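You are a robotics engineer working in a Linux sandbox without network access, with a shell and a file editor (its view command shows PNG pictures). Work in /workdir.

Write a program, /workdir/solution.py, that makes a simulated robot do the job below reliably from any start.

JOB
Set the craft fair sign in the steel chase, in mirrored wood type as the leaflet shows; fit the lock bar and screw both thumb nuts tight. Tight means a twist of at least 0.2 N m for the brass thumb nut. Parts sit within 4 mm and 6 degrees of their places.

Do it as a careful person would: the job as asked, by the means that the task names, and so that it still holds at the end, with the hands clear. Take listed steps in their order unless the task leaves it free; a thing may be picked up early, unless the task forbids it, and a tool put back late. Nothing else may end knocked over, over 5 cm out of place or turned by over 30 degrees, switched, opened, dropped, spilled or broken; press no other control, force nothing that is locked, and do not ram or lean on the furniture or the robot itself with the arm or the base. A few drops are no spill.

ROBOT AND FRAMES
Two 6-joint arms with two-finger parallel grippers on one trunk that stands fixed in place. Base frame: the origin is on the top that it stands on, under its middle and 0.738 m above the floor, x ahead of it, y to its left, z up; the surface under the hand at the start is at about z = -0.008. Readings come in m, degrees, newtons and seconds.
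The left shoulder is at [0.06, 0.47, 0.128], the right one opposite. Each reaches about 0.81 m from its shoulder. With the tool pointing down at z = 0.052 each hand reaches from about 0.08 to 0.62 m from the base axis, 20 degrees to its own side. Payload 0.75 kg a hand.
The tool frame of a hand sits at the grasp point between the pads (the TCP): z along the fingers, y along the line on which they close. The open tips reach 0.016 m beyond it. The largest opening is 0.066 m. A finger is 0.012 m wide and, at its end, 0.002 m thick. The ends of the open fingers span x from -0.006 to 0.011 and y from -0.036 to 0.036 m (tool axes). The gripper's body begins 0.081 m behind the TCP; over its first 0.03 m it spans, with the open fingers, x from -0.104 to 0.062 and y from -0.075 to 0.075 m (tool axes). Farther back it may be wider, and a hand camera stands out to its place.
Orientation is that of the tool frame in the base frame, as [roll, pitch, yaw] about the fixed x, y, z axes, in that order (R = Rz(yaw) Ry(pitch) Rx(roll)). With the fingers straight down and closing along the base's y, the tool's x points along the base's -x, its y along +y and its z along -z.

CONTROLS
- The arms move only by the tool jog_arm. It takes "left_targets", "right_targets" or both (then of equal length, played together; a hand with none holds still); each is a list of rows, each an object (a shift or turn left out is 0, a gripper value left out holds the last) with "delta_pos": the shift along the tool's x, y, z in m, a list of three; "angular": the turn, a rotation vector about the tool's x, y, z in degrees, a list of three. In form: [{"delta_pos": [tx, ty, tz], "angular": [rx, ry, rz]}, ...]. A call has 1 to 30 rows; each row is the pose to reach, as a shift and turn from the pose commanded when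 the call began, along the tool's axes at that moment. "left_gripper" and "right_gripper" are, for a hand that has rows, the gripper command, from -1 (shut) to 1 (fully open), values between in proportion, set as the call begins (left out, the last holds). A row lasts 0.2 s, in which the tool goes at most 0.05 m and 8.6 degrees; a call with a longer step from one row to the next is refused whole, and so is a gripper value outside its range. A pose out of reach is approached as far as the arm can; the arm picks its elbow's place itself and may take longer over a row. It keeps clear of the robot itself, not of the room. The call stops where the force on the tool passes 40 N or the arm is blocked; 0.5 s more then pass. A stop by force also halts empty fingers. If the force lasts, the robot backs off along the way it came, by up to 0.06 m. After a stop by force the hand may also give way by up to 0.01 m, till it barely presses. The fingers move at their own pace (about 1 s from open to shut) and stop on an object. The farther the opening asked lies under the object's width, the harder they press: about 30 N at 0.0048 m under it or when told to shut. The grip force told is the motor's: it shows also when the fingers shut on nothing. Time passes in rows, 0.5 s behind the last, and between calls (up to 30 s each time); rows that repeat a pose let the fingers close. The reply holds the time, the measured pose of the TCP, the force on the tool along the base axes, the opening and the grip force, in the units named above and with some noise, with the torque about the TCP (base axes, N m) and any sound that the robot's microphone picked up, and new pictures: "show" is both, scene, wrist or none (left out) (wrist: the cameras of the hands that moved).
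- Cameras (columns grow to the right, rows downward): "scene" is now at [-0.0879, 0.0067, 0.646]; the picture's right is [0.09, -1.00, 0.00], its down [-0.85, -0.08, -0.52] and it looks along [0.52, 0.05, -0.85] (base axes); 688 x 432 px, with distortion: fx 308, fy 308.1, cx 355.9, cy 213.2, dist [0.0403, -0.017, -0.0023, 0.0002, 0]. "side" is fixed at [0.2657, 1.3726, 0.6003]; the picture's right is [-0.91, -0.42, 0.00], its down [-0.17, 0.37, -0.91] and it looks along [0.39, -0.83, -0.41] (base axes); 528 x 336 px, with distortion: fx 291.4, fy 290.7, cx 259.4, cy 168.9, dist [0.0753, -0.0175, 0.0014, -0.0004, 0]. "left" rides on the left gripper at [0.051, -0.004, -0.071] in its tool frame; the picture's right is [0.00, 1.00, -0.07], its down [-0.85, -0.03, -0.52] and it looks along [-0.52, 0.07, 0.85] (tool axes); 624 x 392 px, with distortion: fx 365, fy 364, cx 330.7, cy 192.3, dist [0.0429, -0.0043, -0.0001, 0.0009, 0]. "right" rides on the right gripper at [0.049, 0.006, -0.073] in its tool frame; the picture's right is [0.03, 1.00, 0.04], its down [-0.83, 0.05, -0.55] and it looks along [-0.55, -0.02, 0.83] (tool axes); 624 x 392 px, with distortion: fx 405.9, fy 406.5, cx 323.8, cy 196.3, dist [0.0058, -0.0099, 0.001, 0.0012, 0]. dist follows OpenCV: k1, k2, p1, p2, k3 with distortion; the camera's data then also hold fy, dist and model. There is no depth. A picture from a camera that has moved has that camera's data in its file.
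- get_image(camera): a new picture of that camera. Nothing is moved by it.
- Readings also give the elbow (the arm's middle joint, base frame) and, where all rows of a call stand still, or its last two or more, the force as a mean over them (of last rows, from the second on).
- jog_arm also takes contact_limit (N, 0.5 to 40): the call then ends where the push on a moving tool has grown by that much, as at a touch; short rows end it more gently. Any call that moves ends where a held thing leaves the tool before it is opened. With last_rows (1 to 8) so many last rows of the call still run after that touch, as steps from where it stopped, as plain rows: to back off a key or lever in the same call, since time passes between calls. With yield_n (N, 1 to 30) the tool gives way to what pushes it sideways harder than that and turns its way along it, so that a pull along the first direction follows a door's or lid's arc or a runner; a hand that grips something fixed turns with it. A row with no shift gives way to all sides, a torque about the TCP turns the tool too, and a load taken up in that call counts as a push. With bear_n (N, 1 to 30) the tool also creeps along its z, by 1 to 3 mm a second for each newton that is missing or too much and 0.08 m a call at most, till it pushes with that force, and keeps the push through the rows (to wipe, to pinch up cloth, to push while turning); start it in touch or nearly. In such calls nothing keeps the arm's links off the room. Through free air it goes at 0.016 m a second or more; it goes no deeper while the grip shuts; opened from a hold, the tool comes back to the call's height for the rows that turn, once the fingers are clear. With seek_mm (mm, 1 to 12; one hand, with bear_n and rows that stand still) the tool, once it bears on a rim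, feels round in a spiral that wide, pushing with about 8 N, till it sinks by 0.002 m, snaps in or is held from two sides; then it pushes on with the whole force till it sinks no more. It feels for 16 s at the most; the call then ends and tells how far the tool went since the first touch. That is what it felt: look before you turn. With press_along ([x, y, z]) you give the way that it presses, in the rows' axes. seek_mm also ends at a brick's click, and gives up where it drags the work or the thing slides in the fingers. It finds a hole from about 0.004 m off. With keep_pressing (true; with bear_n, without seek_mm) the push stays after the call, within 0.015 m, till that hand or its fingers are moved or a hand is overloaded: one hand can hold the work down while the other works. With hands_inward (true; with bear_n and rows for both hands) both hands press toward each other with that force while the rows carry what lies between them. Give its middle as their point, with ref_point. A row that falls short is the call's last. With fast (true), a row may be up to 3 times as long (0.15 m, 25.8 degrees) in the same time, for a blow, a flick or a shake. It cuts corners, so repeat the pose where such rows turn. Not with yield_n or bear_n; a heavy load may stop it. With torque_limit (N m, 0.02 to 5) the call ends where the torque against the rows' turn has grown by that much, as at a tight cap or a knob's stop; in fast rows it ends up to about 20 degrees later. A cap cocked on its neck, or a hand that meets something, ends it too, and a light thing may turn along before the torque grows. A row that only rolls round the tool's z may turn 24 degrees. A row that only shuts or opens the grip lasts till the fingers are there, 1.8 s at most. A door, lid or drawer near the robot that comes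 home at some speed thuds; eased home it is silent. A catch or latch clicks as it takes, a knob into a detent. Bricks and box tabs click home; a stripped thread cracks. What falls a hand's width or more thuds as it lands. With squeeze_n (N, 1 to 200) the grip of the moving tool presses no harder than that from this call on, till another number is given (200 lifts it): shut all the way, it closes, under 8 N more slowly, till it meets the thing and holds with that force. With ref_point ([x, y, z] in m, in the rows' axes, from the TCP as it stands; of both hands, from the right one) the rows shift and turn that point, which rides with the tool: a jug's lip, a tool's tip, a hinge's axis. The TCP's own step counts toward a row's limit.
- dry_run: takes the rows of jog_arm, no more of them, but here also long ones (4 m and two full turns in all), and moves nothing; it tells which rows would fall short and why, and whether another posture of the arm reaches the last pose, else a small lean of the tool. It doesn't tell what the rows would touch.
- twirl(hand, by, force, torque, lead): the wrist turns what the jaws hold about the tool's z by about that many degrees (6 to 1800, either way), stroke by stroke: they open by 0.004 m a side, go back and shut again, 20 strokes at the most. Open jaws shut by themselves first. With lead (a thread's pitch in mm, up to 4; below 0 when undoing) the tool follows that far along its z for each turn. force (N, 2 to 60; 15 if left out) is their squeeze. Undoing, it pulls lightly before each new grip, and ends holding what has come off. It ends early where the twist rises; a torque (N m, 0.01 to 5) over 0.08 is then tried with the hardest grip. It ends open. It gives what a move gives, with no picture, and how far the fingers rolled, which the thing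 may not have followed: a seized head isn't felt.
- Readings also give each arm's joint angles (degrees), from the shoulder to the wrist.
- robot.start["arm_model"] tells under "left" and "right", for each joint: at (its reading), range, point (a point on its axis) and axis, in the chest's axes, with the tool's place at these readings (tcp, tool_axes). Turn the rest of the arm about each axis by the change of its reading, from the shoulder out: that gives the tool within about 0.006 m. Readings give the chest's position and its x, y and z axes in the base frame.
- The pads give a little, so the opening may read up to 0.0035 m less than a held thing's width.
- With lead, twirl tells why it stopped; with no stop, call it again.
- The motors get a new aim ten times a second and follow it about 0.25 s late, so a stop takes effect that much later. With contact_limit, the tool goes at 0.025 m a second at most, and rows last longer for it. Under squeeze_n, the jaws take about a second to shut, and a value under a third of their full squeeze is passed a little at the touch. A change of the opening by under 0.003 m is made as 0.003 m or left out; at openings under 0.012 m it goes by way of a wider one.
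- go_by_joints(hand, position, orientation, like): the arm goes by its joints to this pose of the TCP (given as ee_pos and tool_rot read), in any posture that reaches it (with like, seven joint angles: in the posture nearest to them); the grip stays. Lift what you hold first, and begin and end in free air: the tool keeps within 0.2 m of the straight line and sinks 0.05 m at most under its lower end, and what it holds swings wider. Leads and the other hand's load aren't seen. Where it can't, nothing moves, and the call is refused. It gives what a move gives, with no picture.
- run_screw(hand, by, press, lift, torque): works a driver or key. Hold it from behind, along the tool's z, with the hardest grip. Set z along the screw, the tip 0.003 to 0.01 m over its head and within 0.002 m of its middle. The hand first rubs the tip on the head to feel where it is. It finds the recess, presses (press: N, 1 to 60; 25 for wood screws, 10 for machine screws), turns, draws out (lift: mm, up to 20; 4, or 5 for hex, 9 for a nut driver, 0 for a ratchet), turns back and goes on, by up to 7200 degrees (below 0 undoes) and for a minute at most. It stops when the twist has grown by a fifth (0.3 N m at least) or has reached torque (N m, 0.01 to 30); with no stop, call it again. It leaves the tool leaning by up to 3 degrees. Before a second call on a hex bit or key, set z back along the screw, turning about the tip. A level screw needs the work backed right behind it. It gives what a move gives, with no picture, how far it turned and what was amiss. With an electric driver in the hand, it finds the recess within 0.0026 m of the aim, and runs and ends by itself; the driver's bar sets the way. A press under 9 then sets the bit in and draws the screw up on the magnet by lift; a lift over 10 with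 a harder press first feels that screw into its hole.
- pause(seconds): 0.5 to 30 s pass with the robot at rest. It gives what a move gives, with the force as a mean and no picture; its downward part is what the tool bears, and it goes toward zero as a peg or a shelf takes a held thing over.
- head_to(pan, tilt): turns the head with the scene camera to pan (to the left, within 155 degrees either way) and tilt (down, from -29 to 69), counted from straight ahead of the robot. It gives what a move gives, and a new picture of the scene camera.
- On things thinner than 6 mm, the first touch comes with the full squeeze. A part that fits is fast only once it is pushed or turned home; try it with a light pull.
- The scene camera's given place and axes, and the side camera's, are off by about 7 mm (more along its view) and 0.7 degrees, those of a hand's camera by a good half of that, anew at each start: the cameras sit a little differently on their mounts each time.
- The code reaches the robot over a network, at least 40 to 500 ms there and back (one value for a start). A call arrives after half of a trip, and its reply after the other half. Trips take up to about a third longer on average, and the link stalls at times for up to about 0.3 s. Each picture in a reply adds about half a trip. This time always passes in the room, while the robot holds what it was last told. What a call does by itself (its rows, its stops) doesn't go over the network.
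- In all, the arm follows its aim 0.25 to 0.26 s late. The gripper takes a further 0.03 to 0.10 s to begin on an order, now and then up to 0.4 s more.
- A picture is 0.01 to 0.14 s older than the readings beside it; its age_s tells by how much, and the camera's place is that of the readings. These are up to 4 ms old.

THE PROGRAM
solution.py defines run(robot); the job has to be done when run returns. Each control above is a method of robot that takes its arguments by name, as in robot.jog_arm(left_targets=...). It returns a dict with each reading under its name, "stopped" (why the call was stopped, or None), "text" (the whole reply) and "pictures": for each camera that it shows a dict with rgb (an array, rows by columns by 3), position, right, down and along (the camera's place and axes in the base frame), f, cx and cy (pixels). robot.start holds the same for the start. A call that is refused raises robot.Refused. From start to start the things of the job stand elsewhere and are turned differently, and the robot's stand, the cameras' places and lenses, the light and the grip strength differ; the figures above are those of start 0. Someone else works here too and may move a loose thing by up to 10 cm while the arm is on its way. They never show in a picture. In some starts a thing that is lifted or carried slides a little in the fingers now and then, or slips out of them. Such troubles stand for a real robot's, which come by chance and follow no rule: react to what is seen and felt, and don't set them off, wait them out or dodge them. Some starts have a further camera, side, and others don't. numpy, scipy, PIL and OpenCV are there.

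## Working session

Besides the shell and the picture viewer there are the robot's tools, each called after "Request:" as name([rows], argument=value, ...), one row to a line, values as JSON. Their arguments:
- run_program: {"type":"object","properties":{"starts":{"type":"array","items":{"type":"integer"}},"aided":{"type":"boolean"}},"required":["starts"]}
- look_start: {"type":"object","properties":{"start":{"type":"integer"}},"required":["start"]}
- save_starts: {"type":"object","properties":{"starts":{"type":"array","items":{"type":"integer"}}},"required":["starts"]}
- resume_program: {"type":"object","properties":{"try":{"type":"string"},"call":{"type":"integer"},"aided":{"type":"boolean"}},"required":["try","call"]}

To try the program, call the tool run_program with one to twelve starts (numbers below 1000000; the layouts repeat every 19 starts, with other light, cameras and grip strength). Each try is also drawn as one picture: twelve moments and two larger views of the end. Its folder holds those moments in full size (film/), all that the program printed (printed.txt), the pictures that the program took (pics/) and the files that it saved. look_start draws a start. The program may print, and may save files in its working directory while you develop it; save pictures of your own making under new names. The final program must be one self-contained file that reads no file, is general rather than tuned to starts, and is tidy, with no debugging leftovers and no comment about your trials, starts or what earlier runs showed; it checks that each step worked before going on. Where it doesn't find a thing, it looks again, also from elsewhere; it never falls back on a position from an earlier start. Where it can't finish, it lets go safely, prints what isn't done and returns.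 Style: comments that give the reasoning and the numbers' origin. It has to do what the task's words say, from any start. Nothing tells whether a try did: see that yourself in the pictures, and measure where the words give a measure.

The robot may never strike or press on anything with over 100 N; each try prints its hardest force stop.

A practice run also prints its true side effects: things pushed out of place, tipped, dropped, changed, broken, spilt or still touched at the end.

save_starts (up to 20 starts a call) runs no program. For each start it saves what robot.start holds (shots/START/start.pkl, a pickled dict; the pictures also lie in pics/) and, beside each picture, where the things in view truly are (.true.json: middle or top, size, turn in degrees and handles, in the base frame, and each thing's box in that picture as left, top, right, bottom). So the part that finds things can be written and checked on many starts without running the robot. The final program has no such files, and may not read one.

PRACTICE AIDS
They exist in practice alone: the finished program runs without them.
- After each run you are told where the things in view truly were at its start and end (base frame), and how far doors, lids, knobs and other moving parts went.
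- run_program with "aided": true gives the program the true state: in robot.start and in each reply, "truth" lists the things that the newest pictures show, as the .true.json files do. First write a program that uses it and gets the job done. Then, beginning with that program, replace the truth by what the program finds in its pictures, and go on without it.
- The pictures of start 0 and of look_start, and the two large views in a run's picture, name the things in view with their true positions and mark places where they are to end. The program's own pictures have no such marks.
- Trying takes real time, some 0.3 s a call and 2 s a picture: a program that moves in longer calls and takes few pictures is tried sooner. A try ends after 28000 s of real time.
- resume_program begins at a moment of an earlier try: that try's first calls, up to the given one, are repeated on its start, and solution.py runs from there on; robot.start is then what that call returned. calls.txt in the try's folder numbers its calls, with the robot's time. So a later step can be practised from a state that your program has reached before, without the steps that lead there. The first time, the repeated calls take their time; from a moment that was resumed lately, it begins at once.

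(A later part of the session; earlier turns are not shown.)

```bash
cd /workdir && cat src/72_handle.py
```

```text
# ------------------------------------------------------------------------------------------------
# Taking parts and putting them down
# ------------------------------------------------------------------------------------------------

# Tilted by more than this, the gripper's body would come down to the bench.
MOST_TILT = 38
# These get the hand past a neighbour or a joint's limit where it needn't turn a part over.
SMALL_TILTS = (0, 10, -10, 20, -20)


@dataclass(eq=False)
class Move:
    """A way to take a part: the tool's pose and the part's width there, and the part's pose to be.

    If that is in the chase, the chase is given too.
    """

    arm: Arm
    part: Part
    tool: np.ndarray
    width: float
    target: np.ndarray = None
    chase: Part = None

    def __post_init__(self):
        # The part's pose in the tool frame: as planned at first, later as seen.
        self.grip = inverse(self.tool) @ self.part.pose
        self.seat = self.chase and inverse(self.chase.pose) @ self.target
        self.opening = self.width + 12

    def there(self, offset=0):
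        """The tool's pose that holds the part at its target, or shifted from it."""
        return moved(self.target, offset) @ inverse(self.grip)

    @property
    def error(self):
        """How far the held part is from its target."""
        return gap(self.target, self.arm.pose @ self.grip)[:3]

    @property
    def holds(self):
        # The pads give by up to 3.5 mm.
        return -4.5 < self.arm.opening - self.width < 1.5

    def possible(self, bench, tool, ignore=()):
        poses = tool, above(tool), backed_off(tool)
        return all(bench.reachable(self.arm, pose, self.opening, [self.part, *ignore], 0.5) for pose in poses)

    def viewpoint(self, bench):
        """The pose for a close look. Some cameras sit so that the hand has to keep back to have all in view."""
        tool = backed_off(self.tool)
        _, down, along = carry(inverse(tool @ self.arm.locator.mount) @ self.tool, FINGERTIP)
        # The pictures end at 0.47 or more above their middle, and a block takes up 0.15 of that.
        back = tool @ shift(max(0, -0.3 * along - down), 0, 0)
        return back if bench.reachable(self.arm, back, self.opening) else tool

    @property
    def cost(self):
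        """Tilt is bad, and so are joints near their limits and, a little, a long way to the part."""
        joints = [self.arm.rough_joints(tool) for tool in (self.tool, self.there())]
        cramped = max(0, 12 - min(map(joint_room, joints)))
        return angle(self.tool[:3, 2], -Z) + cramped + abs(joints[0] - self.arm.joints).max() / 60


def above(tool, least=42):
    """Lifted to where a held part passes 10 mm or more over the type and the studs."""
    return moved(tool, max(least, 76 - tool[2, 3]) * Z)


def backed_off(tool):
    """As high as above, but drawn back along the fingers, so that the camera still sees their place."""
    return tool @ shift(0, 0, (above(tool)[2, 3] - tool[2, 3]) / tool[2, 2])


def tool_at(point, closing, tilt):
    """The tool with its fingertips at a point, as steep as the closing line allows, then tilted."""
    forward = unit(closing * closing[2] - Z)
    return frame(np.c_[np.cross(closing, forward), closing, forward], point) @ turn(Y, tilt) @ shift(*-FINGERTIP)


def resting(part, axes, spot):
    """The part with these axes on the bench, its middle over a spot."""
    posed = replace(part, pose=frame(axes, 0))
    return replace(part, pose=frame(axes, spot - (*posed.middle[:2], posed.body()[:, 2].min())))


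def toppled(part):
    """The part as it will lie on the board when it is let go."""
    axes = part.pose[:3, :3].T
    up = axes[2] if part.lean < part.shape.rights_itself else max((*axes, *-axes), key=lambda axis: axis[2])
    return resting(part, aligned(part.pose, up, Z)[:3, :3], part.middle * (1, 1, 0))


def free_spots(bench, part):
    spots = lattice(np.r_[30 - BOARD, 0], np.r_[BOARD - 30, 0], 15)
    return spots[np.min([other.distance(spots + 5 * Z) for other in bench.parts if other is not part], axis=0) > 40]


def lies_free(bench, part):
    body = part.body(20)
    return (abs(body[:, :2]) < BOARD).all() and all(other.distance(body).min() > 15 for other in bench.parts)


def rightings(bench, arms, part):
    """Ways to take a part, the easiest first, each with the axes at which to let go of it.

    A part that lies face down gets as far as its side. One that is hemmed in beside the board may
    have to be lifted onto the board as it lies.
    """
    ways = []
    tilts = np.linspace(-MOST_TILT, MOST_TILT, 7)
    # The fingertips reach just past the part's middle, but in the chase they stay above the rail.
    depth = -3 if bench.chase.distance(part.middle) < 15 else 2
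    for arm, (line, width), flip, tilt in itertools.product(arms, part.shape.grips, (1, -1), tilts):
        closing = flip * part.pose[:3, :3] @ line
        if abs(closing[2]) > 0.75:
            continue
        move = Move(arm, part, tool_at(part.middle, closing, tilt) @ shift(0, 0, depth), part.scale * width)
        if not move.possible(bench, move.tool):
            continue
        if part.lean > 60 and ground(part.middle) < 0:
            ways.append((1000 + abs(tilt), move, part.pose[:3, :3]))
        back, across = -move.tool[:3, 2], np.cross(closing, part.pose[:3, 2])
        for up in (across, -across) if part.lean > 120 else (part.pose[:3, 2],):
            short = max(0, angle(back, up) - MOST_TILT - 0.5)
            if short < part.shape.rights_itself:
                up = spin(unit(np.cross(up, back)) * short * DEGREE) @ up
                cost = max(angle(back, Z), angle(back, up)) + 2 * short + replace(move, target=part.pose).cost / 2
                ways.append((cost, move, aligned(part.pose, up, Z)[:3, :3]))
    return [way[1:] for way in sorted(ways, key=lambda way: way[0])]


def staging_move(shop, part, goal, onward):
    """A way to put a part down face up on a free spot, from where onward has a move for it.

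    That rights a part that leans or lies on its side, and hands one over to the other arm.
    """
    bench, spots = shop.bench, free_spots(shop.bench, part)
    fetcher = min(shop.arms, key=lambda arm: arm.stretch(goal))
    rest = copy.copy(bench)
    rest.strike(part)
    for move, axes in rightings(bench, shop.arms, part):
        # A good spot is near the way, and from 250 to 510 mm before the shoulders of both arms.
        costs = norm(spots - goal, axis=1) + 1.2 * norm(spots - part.middle, axis=1)
        costs += sum(np.maximum(abs(arm.stretch(spots) - 380) - 130, 0) ** 2 / 8 for arm in (move.arm, fetcher))
        for yaw, spot in itertools.product(sorted(range(-180, 180, 30), key=abs), spots[np.argsort(costs)[:48:3]]):
            lain = resting(part, spin(Z * yaw * DEGREE) @ axes, spot)
            move.target = lain.pose
            fits = lies_free(rest, lain) and move.possible(rest, move.there())
            if fits and (lain.lean > 60 or onward(rest, toppled(lain))):
                return move
    raise Stuck(f"no hand can take the {part.shape.name} where it lies")


def look_closer(shop, part):
    """From afar, how a small part leans or lies can't be told for sure. Gives it as seen from close by."""
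    if part.lean < 8 or part.shape is BAR:
        return part
    views = shop.look_round(part)
    shop.bench.strike(part)
    shop.bench.note_small_parts(views, shop.base)
    return next((other for other in shop.bench.of(part.shape) if norm(other.middle - part.middle) < 20), None)


def approach(shop, part, plan):
    """Brings a hand over a part and gives the move planned from a close look; None if it is gone."""
    move = plan()
    for attempt in range(4):
        arm, before = move.arm, copy.copy(part)
        note('move', part.shape.name, part.middle.round(), round(part.lean), arm.name, bool(move.chase), move.target[:3, 3].round(), 'tilt', round(angle(move.tool[:3, 2], -Z)), round(angle(move.there()[:3, 2], -Z)))  #DEV
        shop.travel(arm, move.viewpoint(shop.bench), FULL_OPENING)
        view = arm.look()
        if shop.bench.chase.distance(part.middle) < 20:
            shop.bench.recheck_chase(view)
        if not shop.bench.recheck(part, view):
            note('  GONE')  #DEV
            shop.bench.misses.append(move.tool)
            return None
        if attempt and max(apart(before.pose, part.pose)) < 3:
            # Of two ways that are about as good, each may seem the better one from the other's place.
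            move.tool = moved(move.tool, (part.middle - before.middle) * (1, 1, 0))
            return move
        move = plan()
        if move.arm is arm and max(apart(arm.pose, move.viewpoint(shop.bench))) < 16:
            return move
    return None


def take(shop, *moves):
    """Grips a part with one hand or both; False, with the hands lifted again, if that fails."""
    rig, arms = shop.rig, [move.arm for move in moves]
    rig.grip(arms, moves[0].opening)
    down = rig.glide({move.arm: [move.tool @ shift(0, 0, -18), move.tool] for move in moves})
    note('  down', *[six(gap(m.tool, m.arm.pose))[:3] for m in moves])  #DEV
    # A hand that stays some mm short has come down on something.
    if down and all(gap(move.tool, move.arm.pose)[2] < 4 for move in moves):
        rig.settle({move.arm: move.tool for move in moves}, 1.2, under=4)
        rig.grip(arms, 0)
        note('  shut', *[f'{m.arm.opening - m.width:.1f} {six(gap(m.tool, m.arm.pose))[:3]} {rig.reply[m.arm.name + "_grasp_force"]}' for m in moves])  #DEV
        if all(move.holds for move in moves):
            shop.held = moves
            return True
    note('  MISSED')  #DEV
    shop.bench.misses += [move.tool for move in moves]
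    let_go(shop, *moves)
    return False


def let_go(shop, *moves):
    shop.held = ()
    shop.rig.grip([move.arm for move in moves], max(move.opening for move in moves))
    shop.rig.glide({move.arm: [backed_off(move.arm.pose)] for move in moves}, 8)


def check_grip(shop, move):
    """Measures the part in the fingers, and the chase in the same picture; False if it isn't held."""
    if not move.holds:
        note('  SLIPPED OUT', move.arm.opening)  #DEV
        return False
    if move.part.shape is BAR:
        # Held by its middle it shows just two edges, which don't tell how far away it is.
        return True
    view = move.arm.look()
    held = seen_again(replace(move.part, pose=move.arm.pose @ move.grip), view)
    note('  held', held and six(gap(move.grip, inverse(move.arm.pose) @ held.pose)), held and held.support)  #DEV
    if not held:
        # To put it on a free spot, the planned grip is good enough.
        return not move.chase
    move.part.pose, move.grip = held.pose, inverse(move.arm.pose) @ held.pose
    if move.chase:
        shop.bench.recheck_chase(view, move.part)
        move.target = move.chase.pose @ move.seat
    return True


def bring(shop, move):
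    """Carries the gripped part to above its target; False if it got out of hand on the way."""
    shop.bench.strike(move.part)
    lifted = move.arm.glide(above(move.tool), pace=8) and move.holds
    return lifted and shop.travel(move.arm, above(move.there())) and check_grip(shop, move)


def slip_on(shop, moves, rise, depth):
    """Lowers each hand's hole by depth over its stud, whose top is rise above the move's target.

    The studs' chamfer takes up 1 mm. Under pressure the soft joints would jump by more than that,
    so a part that lands on a stud's top is lifted again for a new aim.
    """
    rig = shop.rig
    for attempt in range(12):
        rig.glide({move.arm: [move.there((rise + 3.5) * Z)] for move in moves}, 4)
        if not all(check_grip(shop, move) for move in moves):
            return False
        # From the fourth try on the aim spirals outward, in case the pictures mislead.
        aside = 0.4 * np.sqrt(max(0, attempt - 2)) * turn(Z, 137 * attempt)[:3, 0]
        rig.settle({move.arm: move.there(aside + (rise + 2) * Z) for move in moves}, 0.45)
        note('  over stud', *[m.error - rise * Z for m in moves])  #DEV
        rig.glide({move.arm: [moved(move.arm.pose, aside + (rise - depth) * Z - move.error)] for move in moves}, 2)
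        note('  on stud', *[m.error - rise * Z for m in moves])  #DEV
        # A part that was pushed up in the fingers would pass for one that sank.
        if not all(check_grip(shop, move) for move in moves if move.error[2] < rise - 2.3):
            return False
        moves = [move for move in moves if move.error[2] > rise - 2.3 or norm(move.error[:2]) > 3]
        if not moves:
            return True
    return False


def release(shop, move):
    """Lets go of a part at its target and looks where it has come to lie; gives the picture.

    The bar and a block whose sign wasn't read take more than one picture, so they are sought anew.
    """
    let_go(shop, move)
    part, view = move.part, move.arm.look()
    part.pose = move.target
    if move.chase:
        shop.bench.recheck_chase(view, part)
    else:
        part.pose = toppled(part).pose
    if not part.unread and part.shape is not BAR:
        shop.bench.recheck(part, view)
    note('  placed', part in shop.bench.parts, six(gap(move.target, part.pose)))  #DEV
    return view


def stage(shop, move):
    if take(shop, move) and bring(shop, move):
        # A leaning part has to touch the board, or it slides off the lower finger and tips the wrong way.
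        move.arm.glide(move.there(-2 * Z), pace=4)
        release(shop, move)


def fetch(shop, part, goal, direct):
    """Grips a part for the move that direct gives for it, and gives that move.

    If there is none, the part is put down where there will be one, and None is given.
    """
    move = approach(shop, part, lambda: direct(shop.bench, part) or staging_move(shop, part, goal, direct))
    if move and not move.chase:
        stage(shop, move)
    return move if move and move.chase and take(shop, move) else None


def set_down_poses(bench, move):
    """The tool's poses that hold a part, turned as it is, just over a free spot; the nearest first."""
    spots, hand = free_spots(bench, move.part), move.arm.pose
    for height, spot in itertools.product((2, 6, 12), spots[np.argsort(norm(spots - hand[:3, 3], axis=1))[:120]]):
        lain = resting(move.part, (hand @ move.grip)[:3, :3], spot + height * Z)
        if lies_free(bench, lain) and move.possible(bench, lain.pose @ inverse(move.grip)):
            yield lain.pose @ inverse(move.grip)


def put_away(shop):
    """Frees the hands after a move that failed. What is still in them is let go just over the bench."""
    moves, bench = shop.held, shop.bench
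    if not moves:
        return
    note('  PUT AWAY', [m.arm.opening for m in moves])  #DEV
    for move in moves:
        bench.strike(move.part)
    if moves[0].part.shape is NUT and norm(moves[0].error) < 3:
        # Its thread may have taken, and would lift the chase.
        let_go(shop, *moves)
        return
    shop.rig.glide({move.arm: [above(move.arm.pose, 0)] for move in moves})
    if all(move.arm.opening < 6 for move in moves):
        shop.held = ()
        return
    if len(moves) == 2:
        shop.rig.glide({move.arm: [above(move.tool), moved(move.tool, 2 * Z)] for move in moves})
    else:
        tool = next(set_down_poses(bench, moves[0]), moves[0].tool)
        shop.travel(moves[0].arm, above(tool))
        moves[0].arm.glide(tool, pace=4)
    let_go(shop, *moves)
```

```bash
cd /workdir && cat src/85_nuts.py src/90_run.py src/70_shop.py
```

```text
# ------------------------------------------------------------------------------------------------
# Screwing on the thumb nuts
# ------------------------------------------------------------------------------------------------

# The fingertips are this high up the nut, which is knurled from 4 mm up.
NUT_GRIP = 5
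# The nut drops this far over the stud before its thread takes. From there it has some seven turns
# to go, of a mm each.
THREAD_START = 4.2
# In fingers that slip round the nut, the opening rises and falls by a mm every so many degrees.
RIDGE = 30
# Degrees of a stroke that runs the nut down (the hand rolls from -175 to 175) and of a tightening pull.
STROKE, PULL = 300, 45
# The twist is read from the wrist's motor, with some 0.05 N m of friction and 0.03 of noise in it.
# So for the 0.2 N m asked for, a nut is turned to this reading if the fingers hold that much.
FIRM = 0.42


def nut_tool(nut, yaw):
    """The tool on a nut. The nut has to be on the tool's axis, about which it will turn."""
    return shift(*nut.pose[:3, 3]) @ shift(0, 0, NUT_GRIP + TIP) @ turn(Z, yaw) @ TOOL_DOWN


def nut_move(bench, arms, nut, side):
    """The best way to take a nut straight onto a stud, if there is one."""
    if nut.lean > 8:
        return None
    # Over the stud the camera is to be on the inner side, from where it sees the end of the chase.
    inward = -side * bench.chase.pose[:3, 1]
    upright, moves = aligned(nut.pose, nut.pose[:3, 2], Z)[:3, :3], []
    for arm, yaw in itertools.product(arms, range(0, 360, 20)):
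        axes = spin(Z * (np.arctan2(inward[1], inward[0]) + (180 - yaw) * DEGREE)) @ upright
        target = frame(axes, bench.stud_top(side) - THREAD_START * Z)
        moves.append(Move(arm, nut, nut_tool(nut, yaw), nut.scale * NUT_WIDTH, target, bench.chase))
    moves.sort(key=lambda move: move.cost)
    return next((move for move in moves
                 if move.possible(bench, move.tool) and move.possible(bench, move.there())), None)


def put_nut_on(shop, side):
    """Takes the next step toward having a nut on a stud."""
    bench, top = shop.bench, shop.bench.stud_top(side)

    def loose(_views=()):
        return [nut for nut in bench.of(NUT) if not bench.sits_on(nut, -side)]

    if not shop.search(loose, shop.last_spot):
        raise Stuck("a thumb nut was not found")
    if bench.nut_on(side):
        return
    nearer = min(loose(), key=lambda nut: norm(nut.middle - top) - norm(nut.middle - bench.stud_top(-side)))
    nut = look_closer(shop, nearer)
    move = nut and fetch(shop, nut, top, lambda on, part: nut_move(on, shop.arms, part, side))
    if move and bring(shop, move) and slip_on(shop, [move], THREAD_START, THREAD_START):
        release(shop, move)


def roll(arm, degrees, step, **options):
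    """Rolls the hand by up to step degrees a row; False if it is stopped."""
    count = int(abs(degrees) / step) + 1
    return arm.rig.jog({arm: [arm.command @ turn(Z, degrees * (row + 1) / count) for row in range(count)]}, **options)


def pull_tight(move):
    """Turns the gripped nut about its own axis till it is firm or the fingers slip, by PULL at most.

    Slipping pads ride up on the knurl's ridges, which parts the fingers, and then roll off the nut.
    They hold best just before that, and a fifth more if the turn is slow. Gives the greatest twist
    that was read and the degrees turned.
    """
    arm = move.arm
    # Half of the arm's sag bears on the nut with some 6 N, so that the chase doesn't turn along.
    arm.rig.jog({arm: [nudge(arm.command, gap(arm.command, arm.reading) / 2)]})
    axis = shift(*carry(inverse(move.tool), move.part.middle))
    start, narrowest, most = (arm.pose @ axis)[:2, 3], arm.opening, 0
    for degrees in range(3, PULL + 1, 3):
        turned = arm.rig.jog({arm: [arm.command @ axis @ turn(Z, row / 10) @ inverse(axis) for row in range(1, 31)]})
        most, narrowest = max(most, arm.rig.reply[f"{arm.name}_moment"][2]), min(narrowest, arm.opening)
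        note('  twist', arm.rig.reply[f"{arm.name}_moment"][2], 'lag', 0.152 * abs(arm.linkage.joints(arm.command)[5] - arm.joints[5]), (arm.pose @ axis)[:2, 3] - start, arm.opening)  #DEV
        slips = arm.opening > narrowest + 0.45 or norm((arm.pose @ axis)[:2, 3] - start) > 2
        if not turned or most >= FIRM or slips:
            break
    return most, degrees


def pulled_tight(twists):
    """Whether pulls with these twists will do. Each draws the nut some 3 degrees on, so a weak grip makes more."""
    return any(len(twists) >= pulls and max(twists) >= twist for pulls, twist in ((1, FIRM), (4, 0.33), (8, 0.28)))


def screw_down(shop, side, twists):
    """Runs the nut on a stud down, stroke by stroke, and tightens it. Each pull adds to the twists."""
    rig, bench, nut = shop.rig, shop.bench, shop.bench.nut_on(side)
    arm = min(shop.arms, key=lambda arm: arm.stretch(nut.middle))
    wound_back = STROKE / 2 + arm.linkage.sense * arm.joints_for(nut_tool(nut, 0))[5]
    move = Move(arm, nut, nut_tool(nut, wound_back), nut.scale * NUT_WIDTH)
    shop.travel(arm, above(move.tool), move.opening)

    def nut_seen():
        view = arm.look()
        bench.recheck_chase(view)
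        return bench.recheck(nut, view) and bench.sits_on(nut, side)

    if not nut_seen():
        return
    arm.glide(nut_tool(nut, wound_back), pace=4)
    bears, ahead = False, 0
    for _ in range(20):
        before = copy.copy(nut)
        if not nut_seen():
            # From so close too little of the chase shows. The next look from above decides.
            bench.note(before)
            break
        height = nut.pose[2, 3] - bench.scale * (PLATE_TOP + BAR_TOP)
        note('  nut', nut.pose[:2, 3] - bench.stud_top(side)[:2], height, nut.lean, [t['yaw'] for t in rig.reply.get('truth', []) if 'nut' in t['name']])  #DEV
        bears = bears and height < 2.5
        # The middle of the pads, which hold best there, is not on the axis of the hand.
        move.tool = nut_tool(nut, wound_back - ahead) @ shift(-PAD_MIDDLE, 0, 0) if bears else nut_tool(nut, wound_back)
        rig.settle({arm: move.tool}, 0.8, 2, 3)
        rig.grip([arm], 0)
        if not move.holds:
            break
        if bears:
            twist, degrees = pull_tight(move)
            twists.append(twist)
            if pulled_tight(twists):
                break
            # A nut that turned along lightly needs more strokes. Else the next pull starts half a
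            # ridge before the place where the pads slipped.
            bears, ahead = twist > 0.2 or degrees < PULL, (ahead + degrees - RIDGE / 2) % RIDGE
        else:
            # A light push makes the thread take.
            arm.follow([arm.joints_for(moved(arm.pose, -1.5 * Z))])
            bears = not roll(arm, STROKE, 10.1, torque_limit=0.12)
            note('  stroke', arm.joints[5], rig.reply[f"{arm.name}_moment"][2], rig.reply[f"{arm.name}_ft_force"], six(gap(move.tool, arm.pose))[:3])  #DEV
        rig.grip([arm], move.opening)
        # The push and the thread take the fingertips down to where they could swing into the bar.
        if (sunk := gap(arm.pose, move.tool)[2]) > 1.5:
            arm.follow([arm.joints_for(moved(arm.pose, sunk * Z))])
        if not roll(arm, -STROKE / 2 - arm.linkage.sense * arm.joints[5], 23):
            break
    let_go(shop, move)


def screw_nut(shop, side):
    """Gets a nut onto a stud and tight; False if it won't."""
    twists = []
    for _ in range(12):
        if shop.bench.nut_on(side):
            screw_down(shop, side, twists)
            # The twist may have turned the chase.
            inspect_line(shop)
            if pulled_tight(twists) or len(twists) > 10:
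                break
        else:
            put_nut_on(shop, side)
            if shop.held:
                put_away(shop)
                inspect_line(shop)
    return pulled_tight(twists)
# ------------------------------------------------------------------------------------------------
# The job
# ------------------------------------------------------------------------------------------------


def lock_up(shop, tight):
    """Does all that is still to be done, in the leaflet's order. Tight lists the finished studs."""
    for attempt in itertools.count():
        if bar_fitted(shop.bench):
            break
        if attempt == 7:
            raise Stuck("the lock bar would not go on the studs")
        # A bar that didn't go on may have pushed the type, so that is looked over before each try.
        set_line(shop)
        fit_bar(shop)
        put_away(shop)
    for side in (1, -1):
        if side not in tight and screw_nut(shop, side):
            tight.append(side)
    if len(tight) < 2:
        raise Stuck("a thumb nut would not go on tight")
    if not all(shop.bench.line):
        raise Stuck("a block is not seen in its place behind the lock bar")


def work(shop, tight):
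    """What seems impossible may be down to a mistaken look, so it gets two fresh starts."""
    for fresh_starts in (2, 1, 0):
        try:
            shop.survey()
            return lock_up(shop, tight)
        except Stuck as trouble:
            note('STUCK', trouble)  #DEV
            if not fresh_starts:
                raise trouble
            put_away(shop)


def run(robot):
    shop, tight = Shop(robot), []
    try:
        work(shop, tight)
        print("The sign is set, the lock bar is on and both thumb nuts are tight.")
    except (Stuck, robot.Refused) as trouble:
        bench = shop.bench
        placed, bar = (sum(map(bool, bench.line)), bar_fitted(bench)) if bench.of(CHASE) else (0, False)
        print(f"Not done: {trouble}. {len(LINE) - placed} of {len(LINE)} blocks are not set, "
              f"the lock bar is {'on' if bar else 'not on'}, and {2 - len(tight)} of 2 thumb nuts are not tight.")
    with contextlib.suppress(robot.Refused):
        put_away(shop)
        for arm in shop.arms:
            shop.park(arm)
# ------------------------------------------------------------------------------------------------
# Getting about and looking
# ------------------------------------------------------------------------------------------------

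# The first looks, in the base frame: a picture from OVERVIEW mm covers about this spacing.
OVERVIEW = 280
SURVEY = {"left": (540, 380, 220, 60), "right": (-110, -280)}
SURVEY_AHEAD = (150, 275, 400)
# The ray, in the camera's axes, on which a thing is well clear of the fingers and the picture's rim.
AIM = unit(np.array([0, -0.24, 1]))


class Shop:
    """The robot at the bench."""

    def __init__(self, robot):
        self.rig, self.bench = Rig(robot), Bench()
        self.arms = self.rig.arms
        self.parked = set()
        # The moves whose part is in the fingers.
        self.held = ()

    @staticmethod
    def parking(arm):
        """In the base frame: high before its own shoulder, out of the other arm's reach."""
        return shift(300, 420 * arm.side, 250) @ TOOL_DOWN

    @property
    def base(self):
        return self.arms[0].locator.base

    @property
    def last_spot(self):
        """Where the hand that is at work is."""
        return min((arm.pose[:3, 3] for arm in self.arms), key=lambda spot: spot[2])

    def park(self, arm):
        if arm not in self.parked:
            self.move(arm, arm.locator.base @ self.parking(arm))
            self.parked.add(arm)

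    def move(self, arm, tool, opening=None):
        """Takes a hand through free air, by the flattest path that has room."""
        arm.regain_command()
        goal, choices = arm.joints_for(tool), []
        for bulge in ((0, 0), (0, 25), (50, 25), (0, 60), (100, 60)):
            path = arm.swing(goal, *bulge)
            poses = (arm.locator.true_pose(arm.linkage.tool(joints)) for joints in path)
            rooms = [self.bench.room(arm, pose, arm.opening) for pose in poses]
            choices.append((min(rooms), path))
            if min(rooms) > min(22, rooms[0] - 2, rooms[-1] - 2):
                break
        self.parked.discard(arm)
        return arm.follow(max(choices, key=lambda choice: choice[0])[1], opening=opening)

    def travel(self, arm, tool, opening=None):
        """Like move, with the other arm out of the way."""
        for other in self.arms:
            if other is not arm:
                self.park(other)
        return self.move(arm, tool, opening)

    def look_at(self, point, distance=OVERVIEW, arms=None, toward_eye=Z):
        """Brings a camera to where it sees a point from about a direction; gives the arm, if any can."""
        choices = []
        for arm, yaw, pitch in itertools.product(arms or self.arms, range(0, 360, 15), range(-30, 31, 10)):
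            tool = turn(Z, yaw) @ TOOL_DOWN @ turn(Y, pitch)
            tool[:3, 3] = point - carry(tool @ arm.locator.mount, distance * AIM)
            joints, camera = arm.rough_joints(tool), tool @ arm.locator.mount
            if joint_room(joints) > 0:
                # Off the wanted direction is bad, and so is a long way or a view off the grid.
                beyond = camera[:3, 3] + camera[:3, 2] * camera[2, 3] / max(0.1, -camera[2, 2])
                cost = max(10, angle(camera[:3, 3] - point, toward_eye)) + abs(joints - arm.joints).max() / 25
                cost += np.maximum(abs(beyond[:2]) - BOARD + 60, 0).sum() / 8 + 6 * (arm in self.parked)
                choices.append((cost + 5 * abs(np.sin(yaw * DEGREE)), arm, tool))
        for _, arm, tool in sorted(choices, key=lambda choice: choice[0]):
            if self.bench.room(arm, tool, FULL_OPENING) > 20:
                self.travel(arm, tool, FULL_OPENING)
                return arm
        return None

    def look_round(self, part):
        """Pictures of a part from close by: from behind its face, from the side and from before it."""
        before = unit(part.pose[:3, 2] * (1, 1, 0) + 0.01 * X)
        sides = -before, np.cross(Z, before), before
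        arms = (self.look_at(part.middle, 200, toward_eye=Z + 0.6 * side) for side in sides)
        return [arm.look() for arm in arms if arm]

    def overview(self, arm):
        """Pictures of an arm's side of the bench. The first ones also calibrate its camera."""
        places = [(x, y, 10) for column, y in enumerate(SURVEY[arm.name]) for x in SURVEY_AHEAD[::(-1) ** column]]
        for aside in (0, 70, -70):
            views = [arm.picture() for place in carry(arm.locator.base, places)
                     if self.look_at(place + aside * Y, arms=[arm])]
            if arm.locator.calibrate(views):
                return views
        raise Stuck("the work board was not found")

    def survey(self):
        """Parks the hands, looks over the bench and finds the chase and all else that shows."""
        for arm in 2 * self.arms:
            if not arm.in_step:
                arm.command = self.parking(arm)
                arm.regain_command()
                self.parked.add(arm)
        for arm in self.arms:
            if arm.locator.mount is None:
                arm.locator.mount = arm.picture().camera
        views = [view for arm in self.arms for view in self.overview(arm)]
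        bench = self.bench
        chase = self.search(find_chase, np.zeros(3), views)
        if not chase:
            raise Stuck("the chase was not found")
        # If the chase has been moved, what was in it has gone along.
        inside = bench.move_chase(chase.pose) if bench.of(CHASE) else [chase]
        bench.parts, bench.misses = list(inside), []
        if not bench.of(BAR):
            bench.parts += filter(None, [find_bar(views, chase.scale)])
        bench.note_small_parts(views, self.base)
        self.search(lambda _: len(bench.blocks) >= len(LINE), np.zeros(3), views)
        note('survey', bench.scale, ''.join(b.shape.sign for b in bench.blocks), len(bench.of(NUT)), len(bench.of(BAR)))  #DEV

    def search(self, find, around, views=()):
        """Looks at ever more of the bench, outward from a spot, till find gives something for the views."""
        views = list(views)
        cells = BENCH.reshape(-1, 3)
        unseen = (surroundings(cells + 20 * Z, self.base) > 5) & (abs(cells[:, :2]) < BOARD + 100).all(axis=1)
        unseen = unseen.reshape(ON_BOARD.shape)
        fresh = views
        while True:
            for view in fresh:
                unseen &= cv2.erode(from_above(view, view.free, 15)[1].astype(np.uint8), disc(25)) == 0
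            found = find(views)
            if found or not unseen.any():
                return found
            spots = BENCH[unseen]
            nearest = spots[norm(spots - around, axis=1).argmin()]
            unseen &= norm(BENCH - nearest, axis=2) > 40
            arm = self.look_at(spots[norm(spots - nearest, axis=1) < 70].mean(axis=0) + 15 * Z)
            fresh = [arm.look()] if arm else []
            views = views + fresh
            note('search', nearest)  #DEV
            if fresh and self.bench.of(CHASE):
                self.bench.note_small_parts(views[-6:], self.base)
```

```bash
cd /workdir && grep -n "nut\|survey\|search\|STUCK\|PUT\|GONE\|SLIP" runs/041_start211001/printed.txt | head -80; cat dev/rec.py; cat dev/t_nuts.py
```

```text
# ---- development only: records every call for offline replay
import pickle as _pickle, traceback as _traceback, time as _time
np.set_printoptions(precision=2,suppress=True,linewidth=200)
_SHOP=[];_init=Shop.__init__
def _i2(s,r): _init(s,r);_SHOP[:]=[s]
Shop.__init__=_i2
def snapshot(shop):
    return ([(getattr(p.shape,'sign',p.shape.name),p.pose.copy(),p.scale,p.support) for p in shop.bench.parts],
            [(a.locator.state.copy(),copy.copy(a.locator.covariance),a.locator.mount,a.locator.last_reading,a.locator.balance) for a in shop.arms],
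            [(a.command,a.in_step,a in shop.parked) for a in shop.arms])
class Recorder:
    def __init__(s,robot):
        s.robot=robot;s.start=robot.start;s.Refused=robot.Refused;s.f=open('rec.pkl','wb');s.n=0;s.put('start',{},robot.start)
    def put(s,name,kw,r):
        if isinstance(r,dict):
            r=dict(r);r['pictures']={k:{**p,'rgb':cv2.imencode('.png',p['rgb'])[1]} for k,p in (r.get('pictures') or {}).items() if k in('left','right')}
            r['snap']=snapshot(_SHOP[0]) if _SHOP else None
        _pickle.dump((name,kw,r),s.f);s.f.flush()
    def __getattr__(s,name):
        def f(**kw):
            s.n+=1
            if s.n>globals().get('CALL_LIMIT',1100): raise _Enough
            try: r=getattr(s.robot,name)(**kw)
            except s.robot.Refused as e: s.put(name,kw,str(e));note('REFUSED',name,str(e)[:200]);raise
            s.put(name,kw,r);s.t=r.get('time',0)
            extra=[l for l in r['text'].split('\n') if not l.startswith(('time','left_','right_','chest','head pan','left joints','right joints','picture','image','stops so far'))]
            if r.get('stopped') or extra: note('  >',name,' / '.join(extra)[:600] or r['stopped'])
            return r
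        return f
class _Enough(BaseException): pass
_REC=[];_LOG=[]
def note(*a):
    _LOG[0].write(f'{_REC[0].n} '+' '.join('%.2f'%x if isinstance(x,float) else str(x) for x in a)+'\n');_LOG[0].flush()
def six(d): return np.round(np.r_[d[:3],d[3:6]/DEGREE],2)
def recorded(main):
    def run(robot):
        _REC[:]=[Recorder(robot)];_LOG[:]=[open('notes.txt','w')];t=_time.time()
        try: main(_REC[0])
        except _Enough: print('call limit')
        except Exception: note(_traceback.format_exc());raise
        finally:
            if _SHOP: _pickle.dump(snapshot(_SHOP[0]),open('last.pkl','wb'))
            note('end: sim',_REC[0].__dict__.get('t'),'real',_time.time()-t,'cpu',_time.process_time())
    return run
def restore(shop,snap,cmds=None):
    b=shop.bench
    for k,pose,sc,su in snap[0]:
        b.parts.append(Part({'chase':CHASE,'lock bar':BAR,'thumb nut':NUT,**BLOCKS}[k],pose.copy(),sc,su))
    for a,l in zip(shop.arms,snap[1]): a.locator.state,a.locator.covariance,a.locator.mount,a.locator.last_reading,a.locator.balance=copy.deepcopy((*l,1)[:5]);a.locator.calibrated=True
    for a,(c,i,p) in zip(shop.arms,cmds or snap[2]):
        a.command,a.in_step=c,i
        if p: shop.parked.add(a)
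run=recorded(run)
exec(open('/workdir/dev/lib.py').read())
NOTES=False
def views_of(at,a,b):
    shop=at.shop(min(b+3,len(at.R)-1));V=[]
    for n in at.calls:
        if a<=n<=b:
            r=decode(at.R[n][2]);h=list(r['pictures'])[0];v=View(r['pictures'][h],rpose(r,h),1000*r[h+'_width']);shop.arms[h=='right'].locator.locate(v);v.n=n;V.append(v)
    return V,shop
if __name__=='__main__':
  for run,a,b in (('021_start4',5,46),('021_start4',348,385),('021_start5',5,46),('021_start5',466,500),('021_start2',5,46),('021_start6',5,46),('020_start4',474,486),('020_start4',574,596),('020_start0',5,46)):
    V,shop=views_of(replay(run),a,b);t=time.time();N=find_nuts(V,shop.bench.scale);t1=time.time();c=find_chase(V)
    print(run,len(V),'%.1f %.1f'%(t1-t,time.time()-t1),c and (c.pose[:2,3],round(c.support,2),round(c.scale-shop.bench.scale,3)),[(n.middle.round(1),round(n.lean),round(n.support,2)) for n in N])
```

```bash
cd /workdir && grep -n "nut\|survey\|search\|STUCK\|PUT\|GONE\|SLIP" runs/041_start211001/notes.txt | cut -c1-170 | head -70; ls runs/041_start211001; cat runs/041_start211001/printed.txt | head
```

```text
7:45 search [-138.   30.    0.]
8:48 search [160. -42.   0.]
12:52 search [-140. -114.    0.]
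14:55 search [ 164. -138.    0.]
16:59 search [-134.  192.    0.]
17:61 search [-220. -108.    0.]
18:63 search [-256.  -16.    0.]
19:65 search [170. 212.   0.]
20:68 search [-260.  116.    0.]
23:71 search [-150. -290.    0.]
26:74 search [-252.  228.    0.]
29:77 search [-268. -230.    0.]
36:77 survey 1.00 AIRC*FTAFR 2 1
134:250 search [-198. -216.    0.]
135:252 search [-196. -154.    0.]
149:272 search [-190. -214.    0.]
150:274 search [-178. -154.    0.]
162:294 search [-188. -214.    0.]
208:386 move thumb nut [101. -10.   8.] 0 left True [-43. 161.  27.] tilt 0 0
212:395   PUT AWAY [0.0]
215:403 move thumb nut [  69. -176.    8.] 0 right False [-125.  -89.    0.] tilt 0 0
220:417 move thumb nut [-126.  -88.    8.] 0 left True [-43. 161.  27.] tilt 0 0
235:440   nut [0.03 0.01] 7.65 0.07 []
238:448   nut [0.06 0.  ] 6.89 0.17 []
241:457   nut [0.07 0.04] 6.08 0.15 []
244:465   nut [0.05 0.09] 5.21 0.10 []
247:474   nut [ 0.05 -0.01] 4.63 0.09 []
250:480   nut [0.07 0.04] 3.78 0.10 []
253:488   nut [0.09 0.01] 3.06 0.12 []
256:498   nut [0.08 0.01] 2.26 0.17 []
259:506   nut [0.05 0.03] 1.44 0.09 []
263:513   nut [0.11 0.01] 0.80 0.19 []
275:532   nut [0.06 0.03] 0.83 0.09 []
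283:548   nut [0.17 0.1 ] 0.72 0.26 []
291:561   nut [0.08 0.04] 0.84 0.18 []
300:584 search [-24. -84.   0.]
301:584 move thumb nut [104. -47.   8.] 0 left False [-125. -104.    0.] tilt 0 0
306:596 move thumb nut [-126. -103.    4.] 1 right True [ -71. -164.   27.] tilt 0 1
310:608   PUT AWAY [22.3]
313:623 search [-22. -86.   0.]
314:625 search [ -62. -132.    0.]
315:625 move thumb nut [-125. -149.    8.] 0 right True [ -71. -164.   27.] tilt 0 0
319:634   PUT AWAY [23.3]
322:649 search [-22. -86.   0.]
323:651 search [ -58. -134.    0.]
324:651 move thumb nut [-124. -148.    8.] 0 right True [ -71. -164.   27.] tilt 0 0
328:658   PUT AWAY [0.0]
331:670 search [-22. -86.   0.]
332:672 search [ -62. -132.    0.]
333:672 move thumb nut [-123. -166.    8.] 0 right True [ -71. -164.   27.] tilt 0 0
337:681   PUT AWAY [23.0]
340:696 search [-22. -86.   0.]
341:698 search [ -60. -134.    0.]
342:698 move thumb nut [-124. -147.    8.] 0 right True [ -71. -164.   27.] tilt 0 0
346:707   PUT AWAY [22.3]
349:722 search [-22. -86.   0.]
350:724 search [ -56. -136.    0.]
351:724 move thumb nut [-125. -149.    8.] 0 right True [ -71. -164.   27.] tilt 0 0
355:733   PUT AWAY [23.3]
358:748 search [-24. -86.   0.]
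359:750 search [ -64. -130.    0.]
360:750 move thumb nut [-124. -149.    8.] 0 right True [ -71. -164.   27.] tilt 0 0
364:760   PUT AWAY [22.3]
367:775 search [-24. -84.   0.]
368:777 search [ -58. -132.    0.]
369:777 move thumb nut [-124. -149.    8.] 0 right True [ -71. -164.   27.] tilt 0 0
373:786   PUT AWAY [23.3]
376:801 search [-24. -84.   0.]
377:803 search [ -60. -132.    0.]
378:803 move thumb nut [-124. -149.    8.] 0 right True [ -71. -164.   27.] tilt 0 0
calls.txt
film
film.png
last.pkl
notes.txt
pics
printed.txt
rec.pkl
solution.py
call limit
```

```bash
cd /workdir && sed -n 205,216p runs/041_start211001/notes.txt | cut -c1-170; sed -n 296,322p runs/041_start211001/notes.txt | cut -c1-170; cat src/30_view.py
```

```text
371   bar felt -3 0.33 [-1.07  0.05]
377   bar colour -1.04 0.01 1.00
384   bar felt -3 -0.15 [0.54 0.36]
386 move thumb nut [101. -10.   8.] 0 left True [-43. 161.  27.] tilt 0 0
392   down [-1.29  0.76 -0.65]
394   shut -0.1 [ 1.56  0.2  -0.81] 22.1
395   > jog_arm stopped in row 9 (left hand): the held thing left the tool; the commanded pose is now the measured one
395   PUT AWAY [0.0]
403   whole chase [-0.14  0.02 -0.05] 0.75
403 inspected [-0.47 -0.05  0.    0.02] [-0.55 -0.18  0.    0.1 ] [-0.59 -0.38  0.    0.06] [-0.62 -0.18  0.    0.06] [-0.66 -0.27 -0.    0.02] [-0.57 -0.42  0.    0.09] 
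403 move thumb nut [  69. -176.    8.] 0 right False [-125.  -89.    0.] tilt 0 0
409   down [ 0.87  0.5  -0.64]
572   twist 0.37 lag 0.67 [-0.03 -0.82] 22.60
573   twist 0.21 lag 0.56 [-0.03 -0.48] 22.80
582   whole chase [-0.41 -0.02 -0.19] 0.79
582 inspected [-0.29 -0.02  0.    0.08] [-0.37 -0.13  0.    0.15] [-0.43 -0.31  0.    0.01] [-0.46 -0.23  0.    0.07] [-0.5  -0.29 -0.    0.04] [-0.48 -0.44  0.    0.02] 
584 search [-24. -84.   0.]
584 move thumb nut [104. -47.   8.] 0 left False [-125. -104.    0.] tilt 0 0
588   down [-0.07  0.82 -1.64]
589   shut -0.1 [-0.15  1.23 -2.23] 22.5
592   held None None
596   placed True [-0.36  0.49 -3.56 -1.43  0.11 -0.  ]
596 move thumb nut [-126. -103.    4.] 1 right True [ -71. -164.   27.] tilt 0 1
603   down [ 0.17  0.06 -0.1 ]
604   shut -1.1 [ 0.27  0.27 -0.08] 22.2
608   held None None
608   PUT AWAY [22.3]
621   whole chase [-0.06 -0.03 -0.02] 0.64
621 inspected [-0.25  0.03  0.    0.1 ] [-0.27 -0.09  0.    0.1 ] [-0.34 -0.27  0.    0.02] [-0.42 -0.19  0.    0.06] [-0.51 -0.26 -0.    0.11] [-0.44 -0.39  0.    0.01] 
623 search [-22. -86.   0.]
625 search [ -62. -132.    0.]
625 move thumb nut [-125. -149.    8.] 0 right True [ -71. -164.   27.] tilt 0 0
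630   down [ 0.97  0.13 -0.34]
631   shut -0.1 [ 1.37  0.23 -0.53] 22.4
634   held None None
634   PUT AWAY [23.3]
647   whole chase [-0.05  0.03 -0.  ] 0.63
647 inspected [-0.25 -0.03  0.    0.04] [-0.31 -0.13  0.    0.05] [-0.36 -0.32  0.    0.01] [-0.35 -0.22  0.    0.07] [-0.4  -0.34 -0.    0.08] [-0.37 -0.47  0.    0.05] 
649 search [-22. -86.   0.]
# ------------------------------------------------------------------------------------------------
# Pictures, and fitting outlines to them
# ------------------------------------------------------------------------------------------------

# A finger in the tool frame, from its outline in the hand's pictures: the end of its pad runs
# between these two x at z = TIP, and its edges lead back from there in these directions.
TIP = 16
PAD_X = (-2.03, 7.62)
PAD_MIDDLE = sum(PAD_X) / 2
TIP_THICKNESS = 2.62
INNER_EDGE = np.array([-0.362, 0.101, -1])
OUTER_EDGE = np.array([0.2, 0.437, -1])


def finger_corners(opening, side):
    """The corners of one finger's outline as its camera sees it, from the outer edge to the inner."""
    outer = np.array([PAD_X[1], opening / 2 + TIP_THICKNESS, TIP])
    inner = np.array([PAD_X[0], opening / 2, TIP])
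    corners = [outer + 30 * OUTER_EDGE, outer, outer - TIP_THICKNESS * Y, inner, inner + 40 * INNER_EDGE]
    return np.array(corners) * (1, side, 1)


def pick(image, pixels):
    """The image's values at an array of pixels (rows x columns x 2)."""
    pixels = pixels.astype(np.float32)
    return cv2.remap(image, pixels[..., 0], pixels[..., 1], cv2.INTER_LINEAR)


def disc(size):
    return cv2.getStructuringElement(cv2.MORPH_ELLIPSE, (size, size))


class View:
    """A picture of a hand's camera, freed of distortion and colour cast, with the readings that came with it."""

    def __init__(self, picture, reading, opening, balance):
        self.reading, self.opening = reading, opening
        self.focal = np.array([picture["f"], picture.get("fy", picture["f"])])
        self.centre = np.array([picture["cx"], picture["cy"]])
        lens = np.vstack([np.c_[np.diag(self.focal), self.centre], Z])
        distortion = np.array(picture.get("dist", np.zeros(5)), float)
        raw = np.asarray(picture["rgb"], np.float32)
        self.rgb = cv2.undistort(raw, lens, distortion) * balance
        inside = cv2.undistort(np.ones_like(raw[..., 0]), lens, distortion) > 0.99
        self.free = cv2.erode(inside.astype(np.uint8), disc(7), borderValue=0)
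        axes = Rotation.from_matrix(np.c_[picture["right"], picture["down"], picture["along"]]).as_matrix()
        # In the tool frame at first, and in the board's once the picture has been located.
        self.camera = inverse(reading) @ frame(axes, 1000 * np.array(picture["position"]))

    @property
    def eye(self):
        return self.camera[:3, 3]

    def tint(self):
        """The logarithms of green and of blue over red, which light and shade leave alone."""
        logarithm = np.log(cv2.GaussianBlur(self.rgb, (0, 0), 1.5) + 4)
        return logarithm[..., 1:] - logarithm[..., :1]

    def showing(self, rgb):
        """The same view with another image."""
        view = copy.copy(self)
        view.rgb = rgb.astype(np.float32)
        return view

    def project(self, points):
        local = (points - self.eye) @ self.camera[:3, :3]
        return local[..., :2] / np.maximum(local[..., 2:], 1) * self.focal + self.centre

    def rays(self, pixels):
        flat = (np.asarray(pixels) - self.centre) / self.focal
        return flat @ self.camera[:3, :2].T + self.camera[:3, 2]

    def hit(self, pixels, height):
        """Where the pixels' rays meet a level plane."""
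        rays = self.rays(pixels)
        return self.eye + rays * (height - self.eye[2]) / np.minimum(rays[..., 2:], -1e-3)

    def at(self, image, points):
        return pick(image, self.project(np.atleast_2d(points))[:, None])[:, 0]

    def shows(self, points):
        return self.at(self.free, points) > 0

    def mask_fingers(self):
        """Takes the fingers out of the free part of the picture; the camera is in the tool frame."""
        for side in (1, -1):
            corners = self.project(finger_corners(self.opening, side))
            corners[0] += 900 * unit(corners[0] - corners[1])
            corners[-1] += 900 * unit(corners[-1] - corners[-2])
            cv2.fillPoly(self.free, [corners.round().astype(np.int32)], 0)
            cv2.polylines(self.free, [corners.round().astype(np.int32)], True, 0, 9)

    def profiles(self, points, tangents, offsets):
        """The picture across an outline: its pixels, their normals (to its right) and the colours."""
        pixels = self.project(points)
        along = unit(self.project(points + 0.1 * tangents) - pixels)
        normals = along[:, ::-1] * (-1, 1)
        across = pixels[:, None] + offsets[:, None] * normals[:, None]
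        return pixels, normals, np.mean([pick(self.rgb, across + k * along[:, None]) for k in (-1.5, 0, 1.5)], axis=0)

    def edges(self, points, tangents, rising, reach):
        """The best edge within so many pixels of each point: its pixel, normal and weight (0 to 1).

        Where rising is set, the picture has to get brighter toward the right of the outline.
        """
        offsets = np.arange(-reach - 2, reach + 2.01, 0.5)
        pixels, normals, colours = self.profiles(points, tangents, offsets)
        change = 2 * gaussian_filter1d(colours, 1.6, axis=1, order=1, mode="nearest")
        steep = np.where(rising[:, None], change.sum(axis=2) / np.sqrt(3), norm(change, axis=2))
        merit = steep * np.exp(-0.5 * (offsets / reach) ** 2) * (abs(offsets) <= reach)
        merit *= pick(self.free, pixels[:, None] + offsets[:, None] * normals[:, None])
        offset, height = best_peaks(offsets, steep, merit)
        # At middle grey, grain makes steps of up to 1.5 levels a pixel, and from 6 on an edge counts
        # in full. In the shade less will do.
        height = height * 130 / (30 + np.clip(colours.mean(axis=(1, 2)), 0, 100))
        return pixels + offset[:, None] * normals, normals, np.clip((height - 1.5) / 4.5, 0, 1)

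    def pulls(self, points, pixels, normals):
        """How many pixels points lie off their edges, and the pixels that a shift of 1 mm makes up."""
        local = (points - self.eye) @ self.camera[:3, :3]
        scaled = normals * self.focal
        slope = np.c_[scaled, -(scaled * local[:, :2]).sum(axis=1) / local[:, 2]] / local[:, 2:]
        return ((pixels - self.project(points)) * normals).sum(axis=1), slope @ self.camera[:3, :3].T


def best_peaks(offsets, curves, merit):
    """The place and height of each curve's peak of greatest merit; the height is 0 if it has none."""
    left, middle, right = curves[:, :-2], curves[:, 1:-1], curves[:, 2:]
    merit = merit[:, 1:-1] * ((middle >= left) & (middle >= right))
    best = np.arange(len(curves)), merit.argmax(axis=1)
    between = (left - right)[best] / np.minimum((left - 2 * middle + right)[best], -1e-6) / 2
    place = offsets[best[1] + 1] + np.clip(between, -0.5, 0.5) * (offsets[1] - offsets[0])
    return place, middle[best] * (merit[best] > 0)


def robust_step(errors, slopes, weights, softness, stiffness, drift):
    """A least-squares step that gives little say to errors beyond softness (Cauchy weights).

    Stiffness holds the unknowns to their first guess, from which they have drifted so far. Returns
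    the step and the information in the errors. Neighbouring points share their errors, so each
    counts as if it were three times as rough as it is.
    """
    step = np.zeros(len(drift))
    for _ in range(5):
        say = weights / (softness**2 + (errors - slopes @ step) ** 2) / 9
        information = (slopes.T * say) @ slopes
        step = np.linalg.solve(information + stiffness, (slopes.T * say) @ errors - stiffness @ drift)
    return step, information


def camera_mount(views):
    """The camera's true pose in the tool frame, from the outline of the open fingers, if it fits.

    The given pose is off by some 4 mm and a third of a degree. The views have to show different
    things behind the fingers: in their upper quartile only the fingers stay dark and colourless.
    The first steps go by colour alone, as a lit facet of a finger makes an edge in the brightness.
    """
    stack = views[0].showing(np.percentile([view.rgb for view in views], 75, axis=0))
    colour = np.percentile([np.ptp(cv2.blur(view.rgb, (3, 3)), axis=2) for view in views], 75, axis=0)
    coloured = np.dstack(3 * [200 * np.clip(colour / np.median(colour), 0.25, 0.6)])
    given = stack.camera
    lines = []
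    for side in (1, -1):
        corners = finger_corners(stack.opening, side)
        lines += [corners[k:k + 2][::side] for k in (0, 2, 3)]
    points, tangents = sample_lines(lines, 1.4)
    stiffness = np.diag(np.repeat([4, 0.3 * DEGREE], 3) ** -2.0)
    for reach in (60, 40, 30, 20, 12, 8, 5, 3, 2, 2):
        view = stack.showing(coloured) if reach > 3 else stack
        pixels, normals, weights = view.edges(points, tangents, np.ones(len(points), bool), reach)
        errors, slopes = view.pulls(points, pixels, normals)
        slopes = -np.c_[slopes, np.cross(points - view.eye, slopes)]
        step, _ = robust_step(errors, slopes, weights, reach / 8, stiffness, gap(given, view.camera))
        stack.camera = nudge(stack.camera, step)
    note('mount', six(gap(given, stack.camera)), np.mean(weights * (abs(errors) < 1)) / np.mean(stack.shows(points)), np.median(abs(errors[weights > .5])))  #DEV
    return stack.camera if np.sum(weights * (abs(errors) < 1)) > 0.85 * np.sum(stack.shows(points)) else None
```

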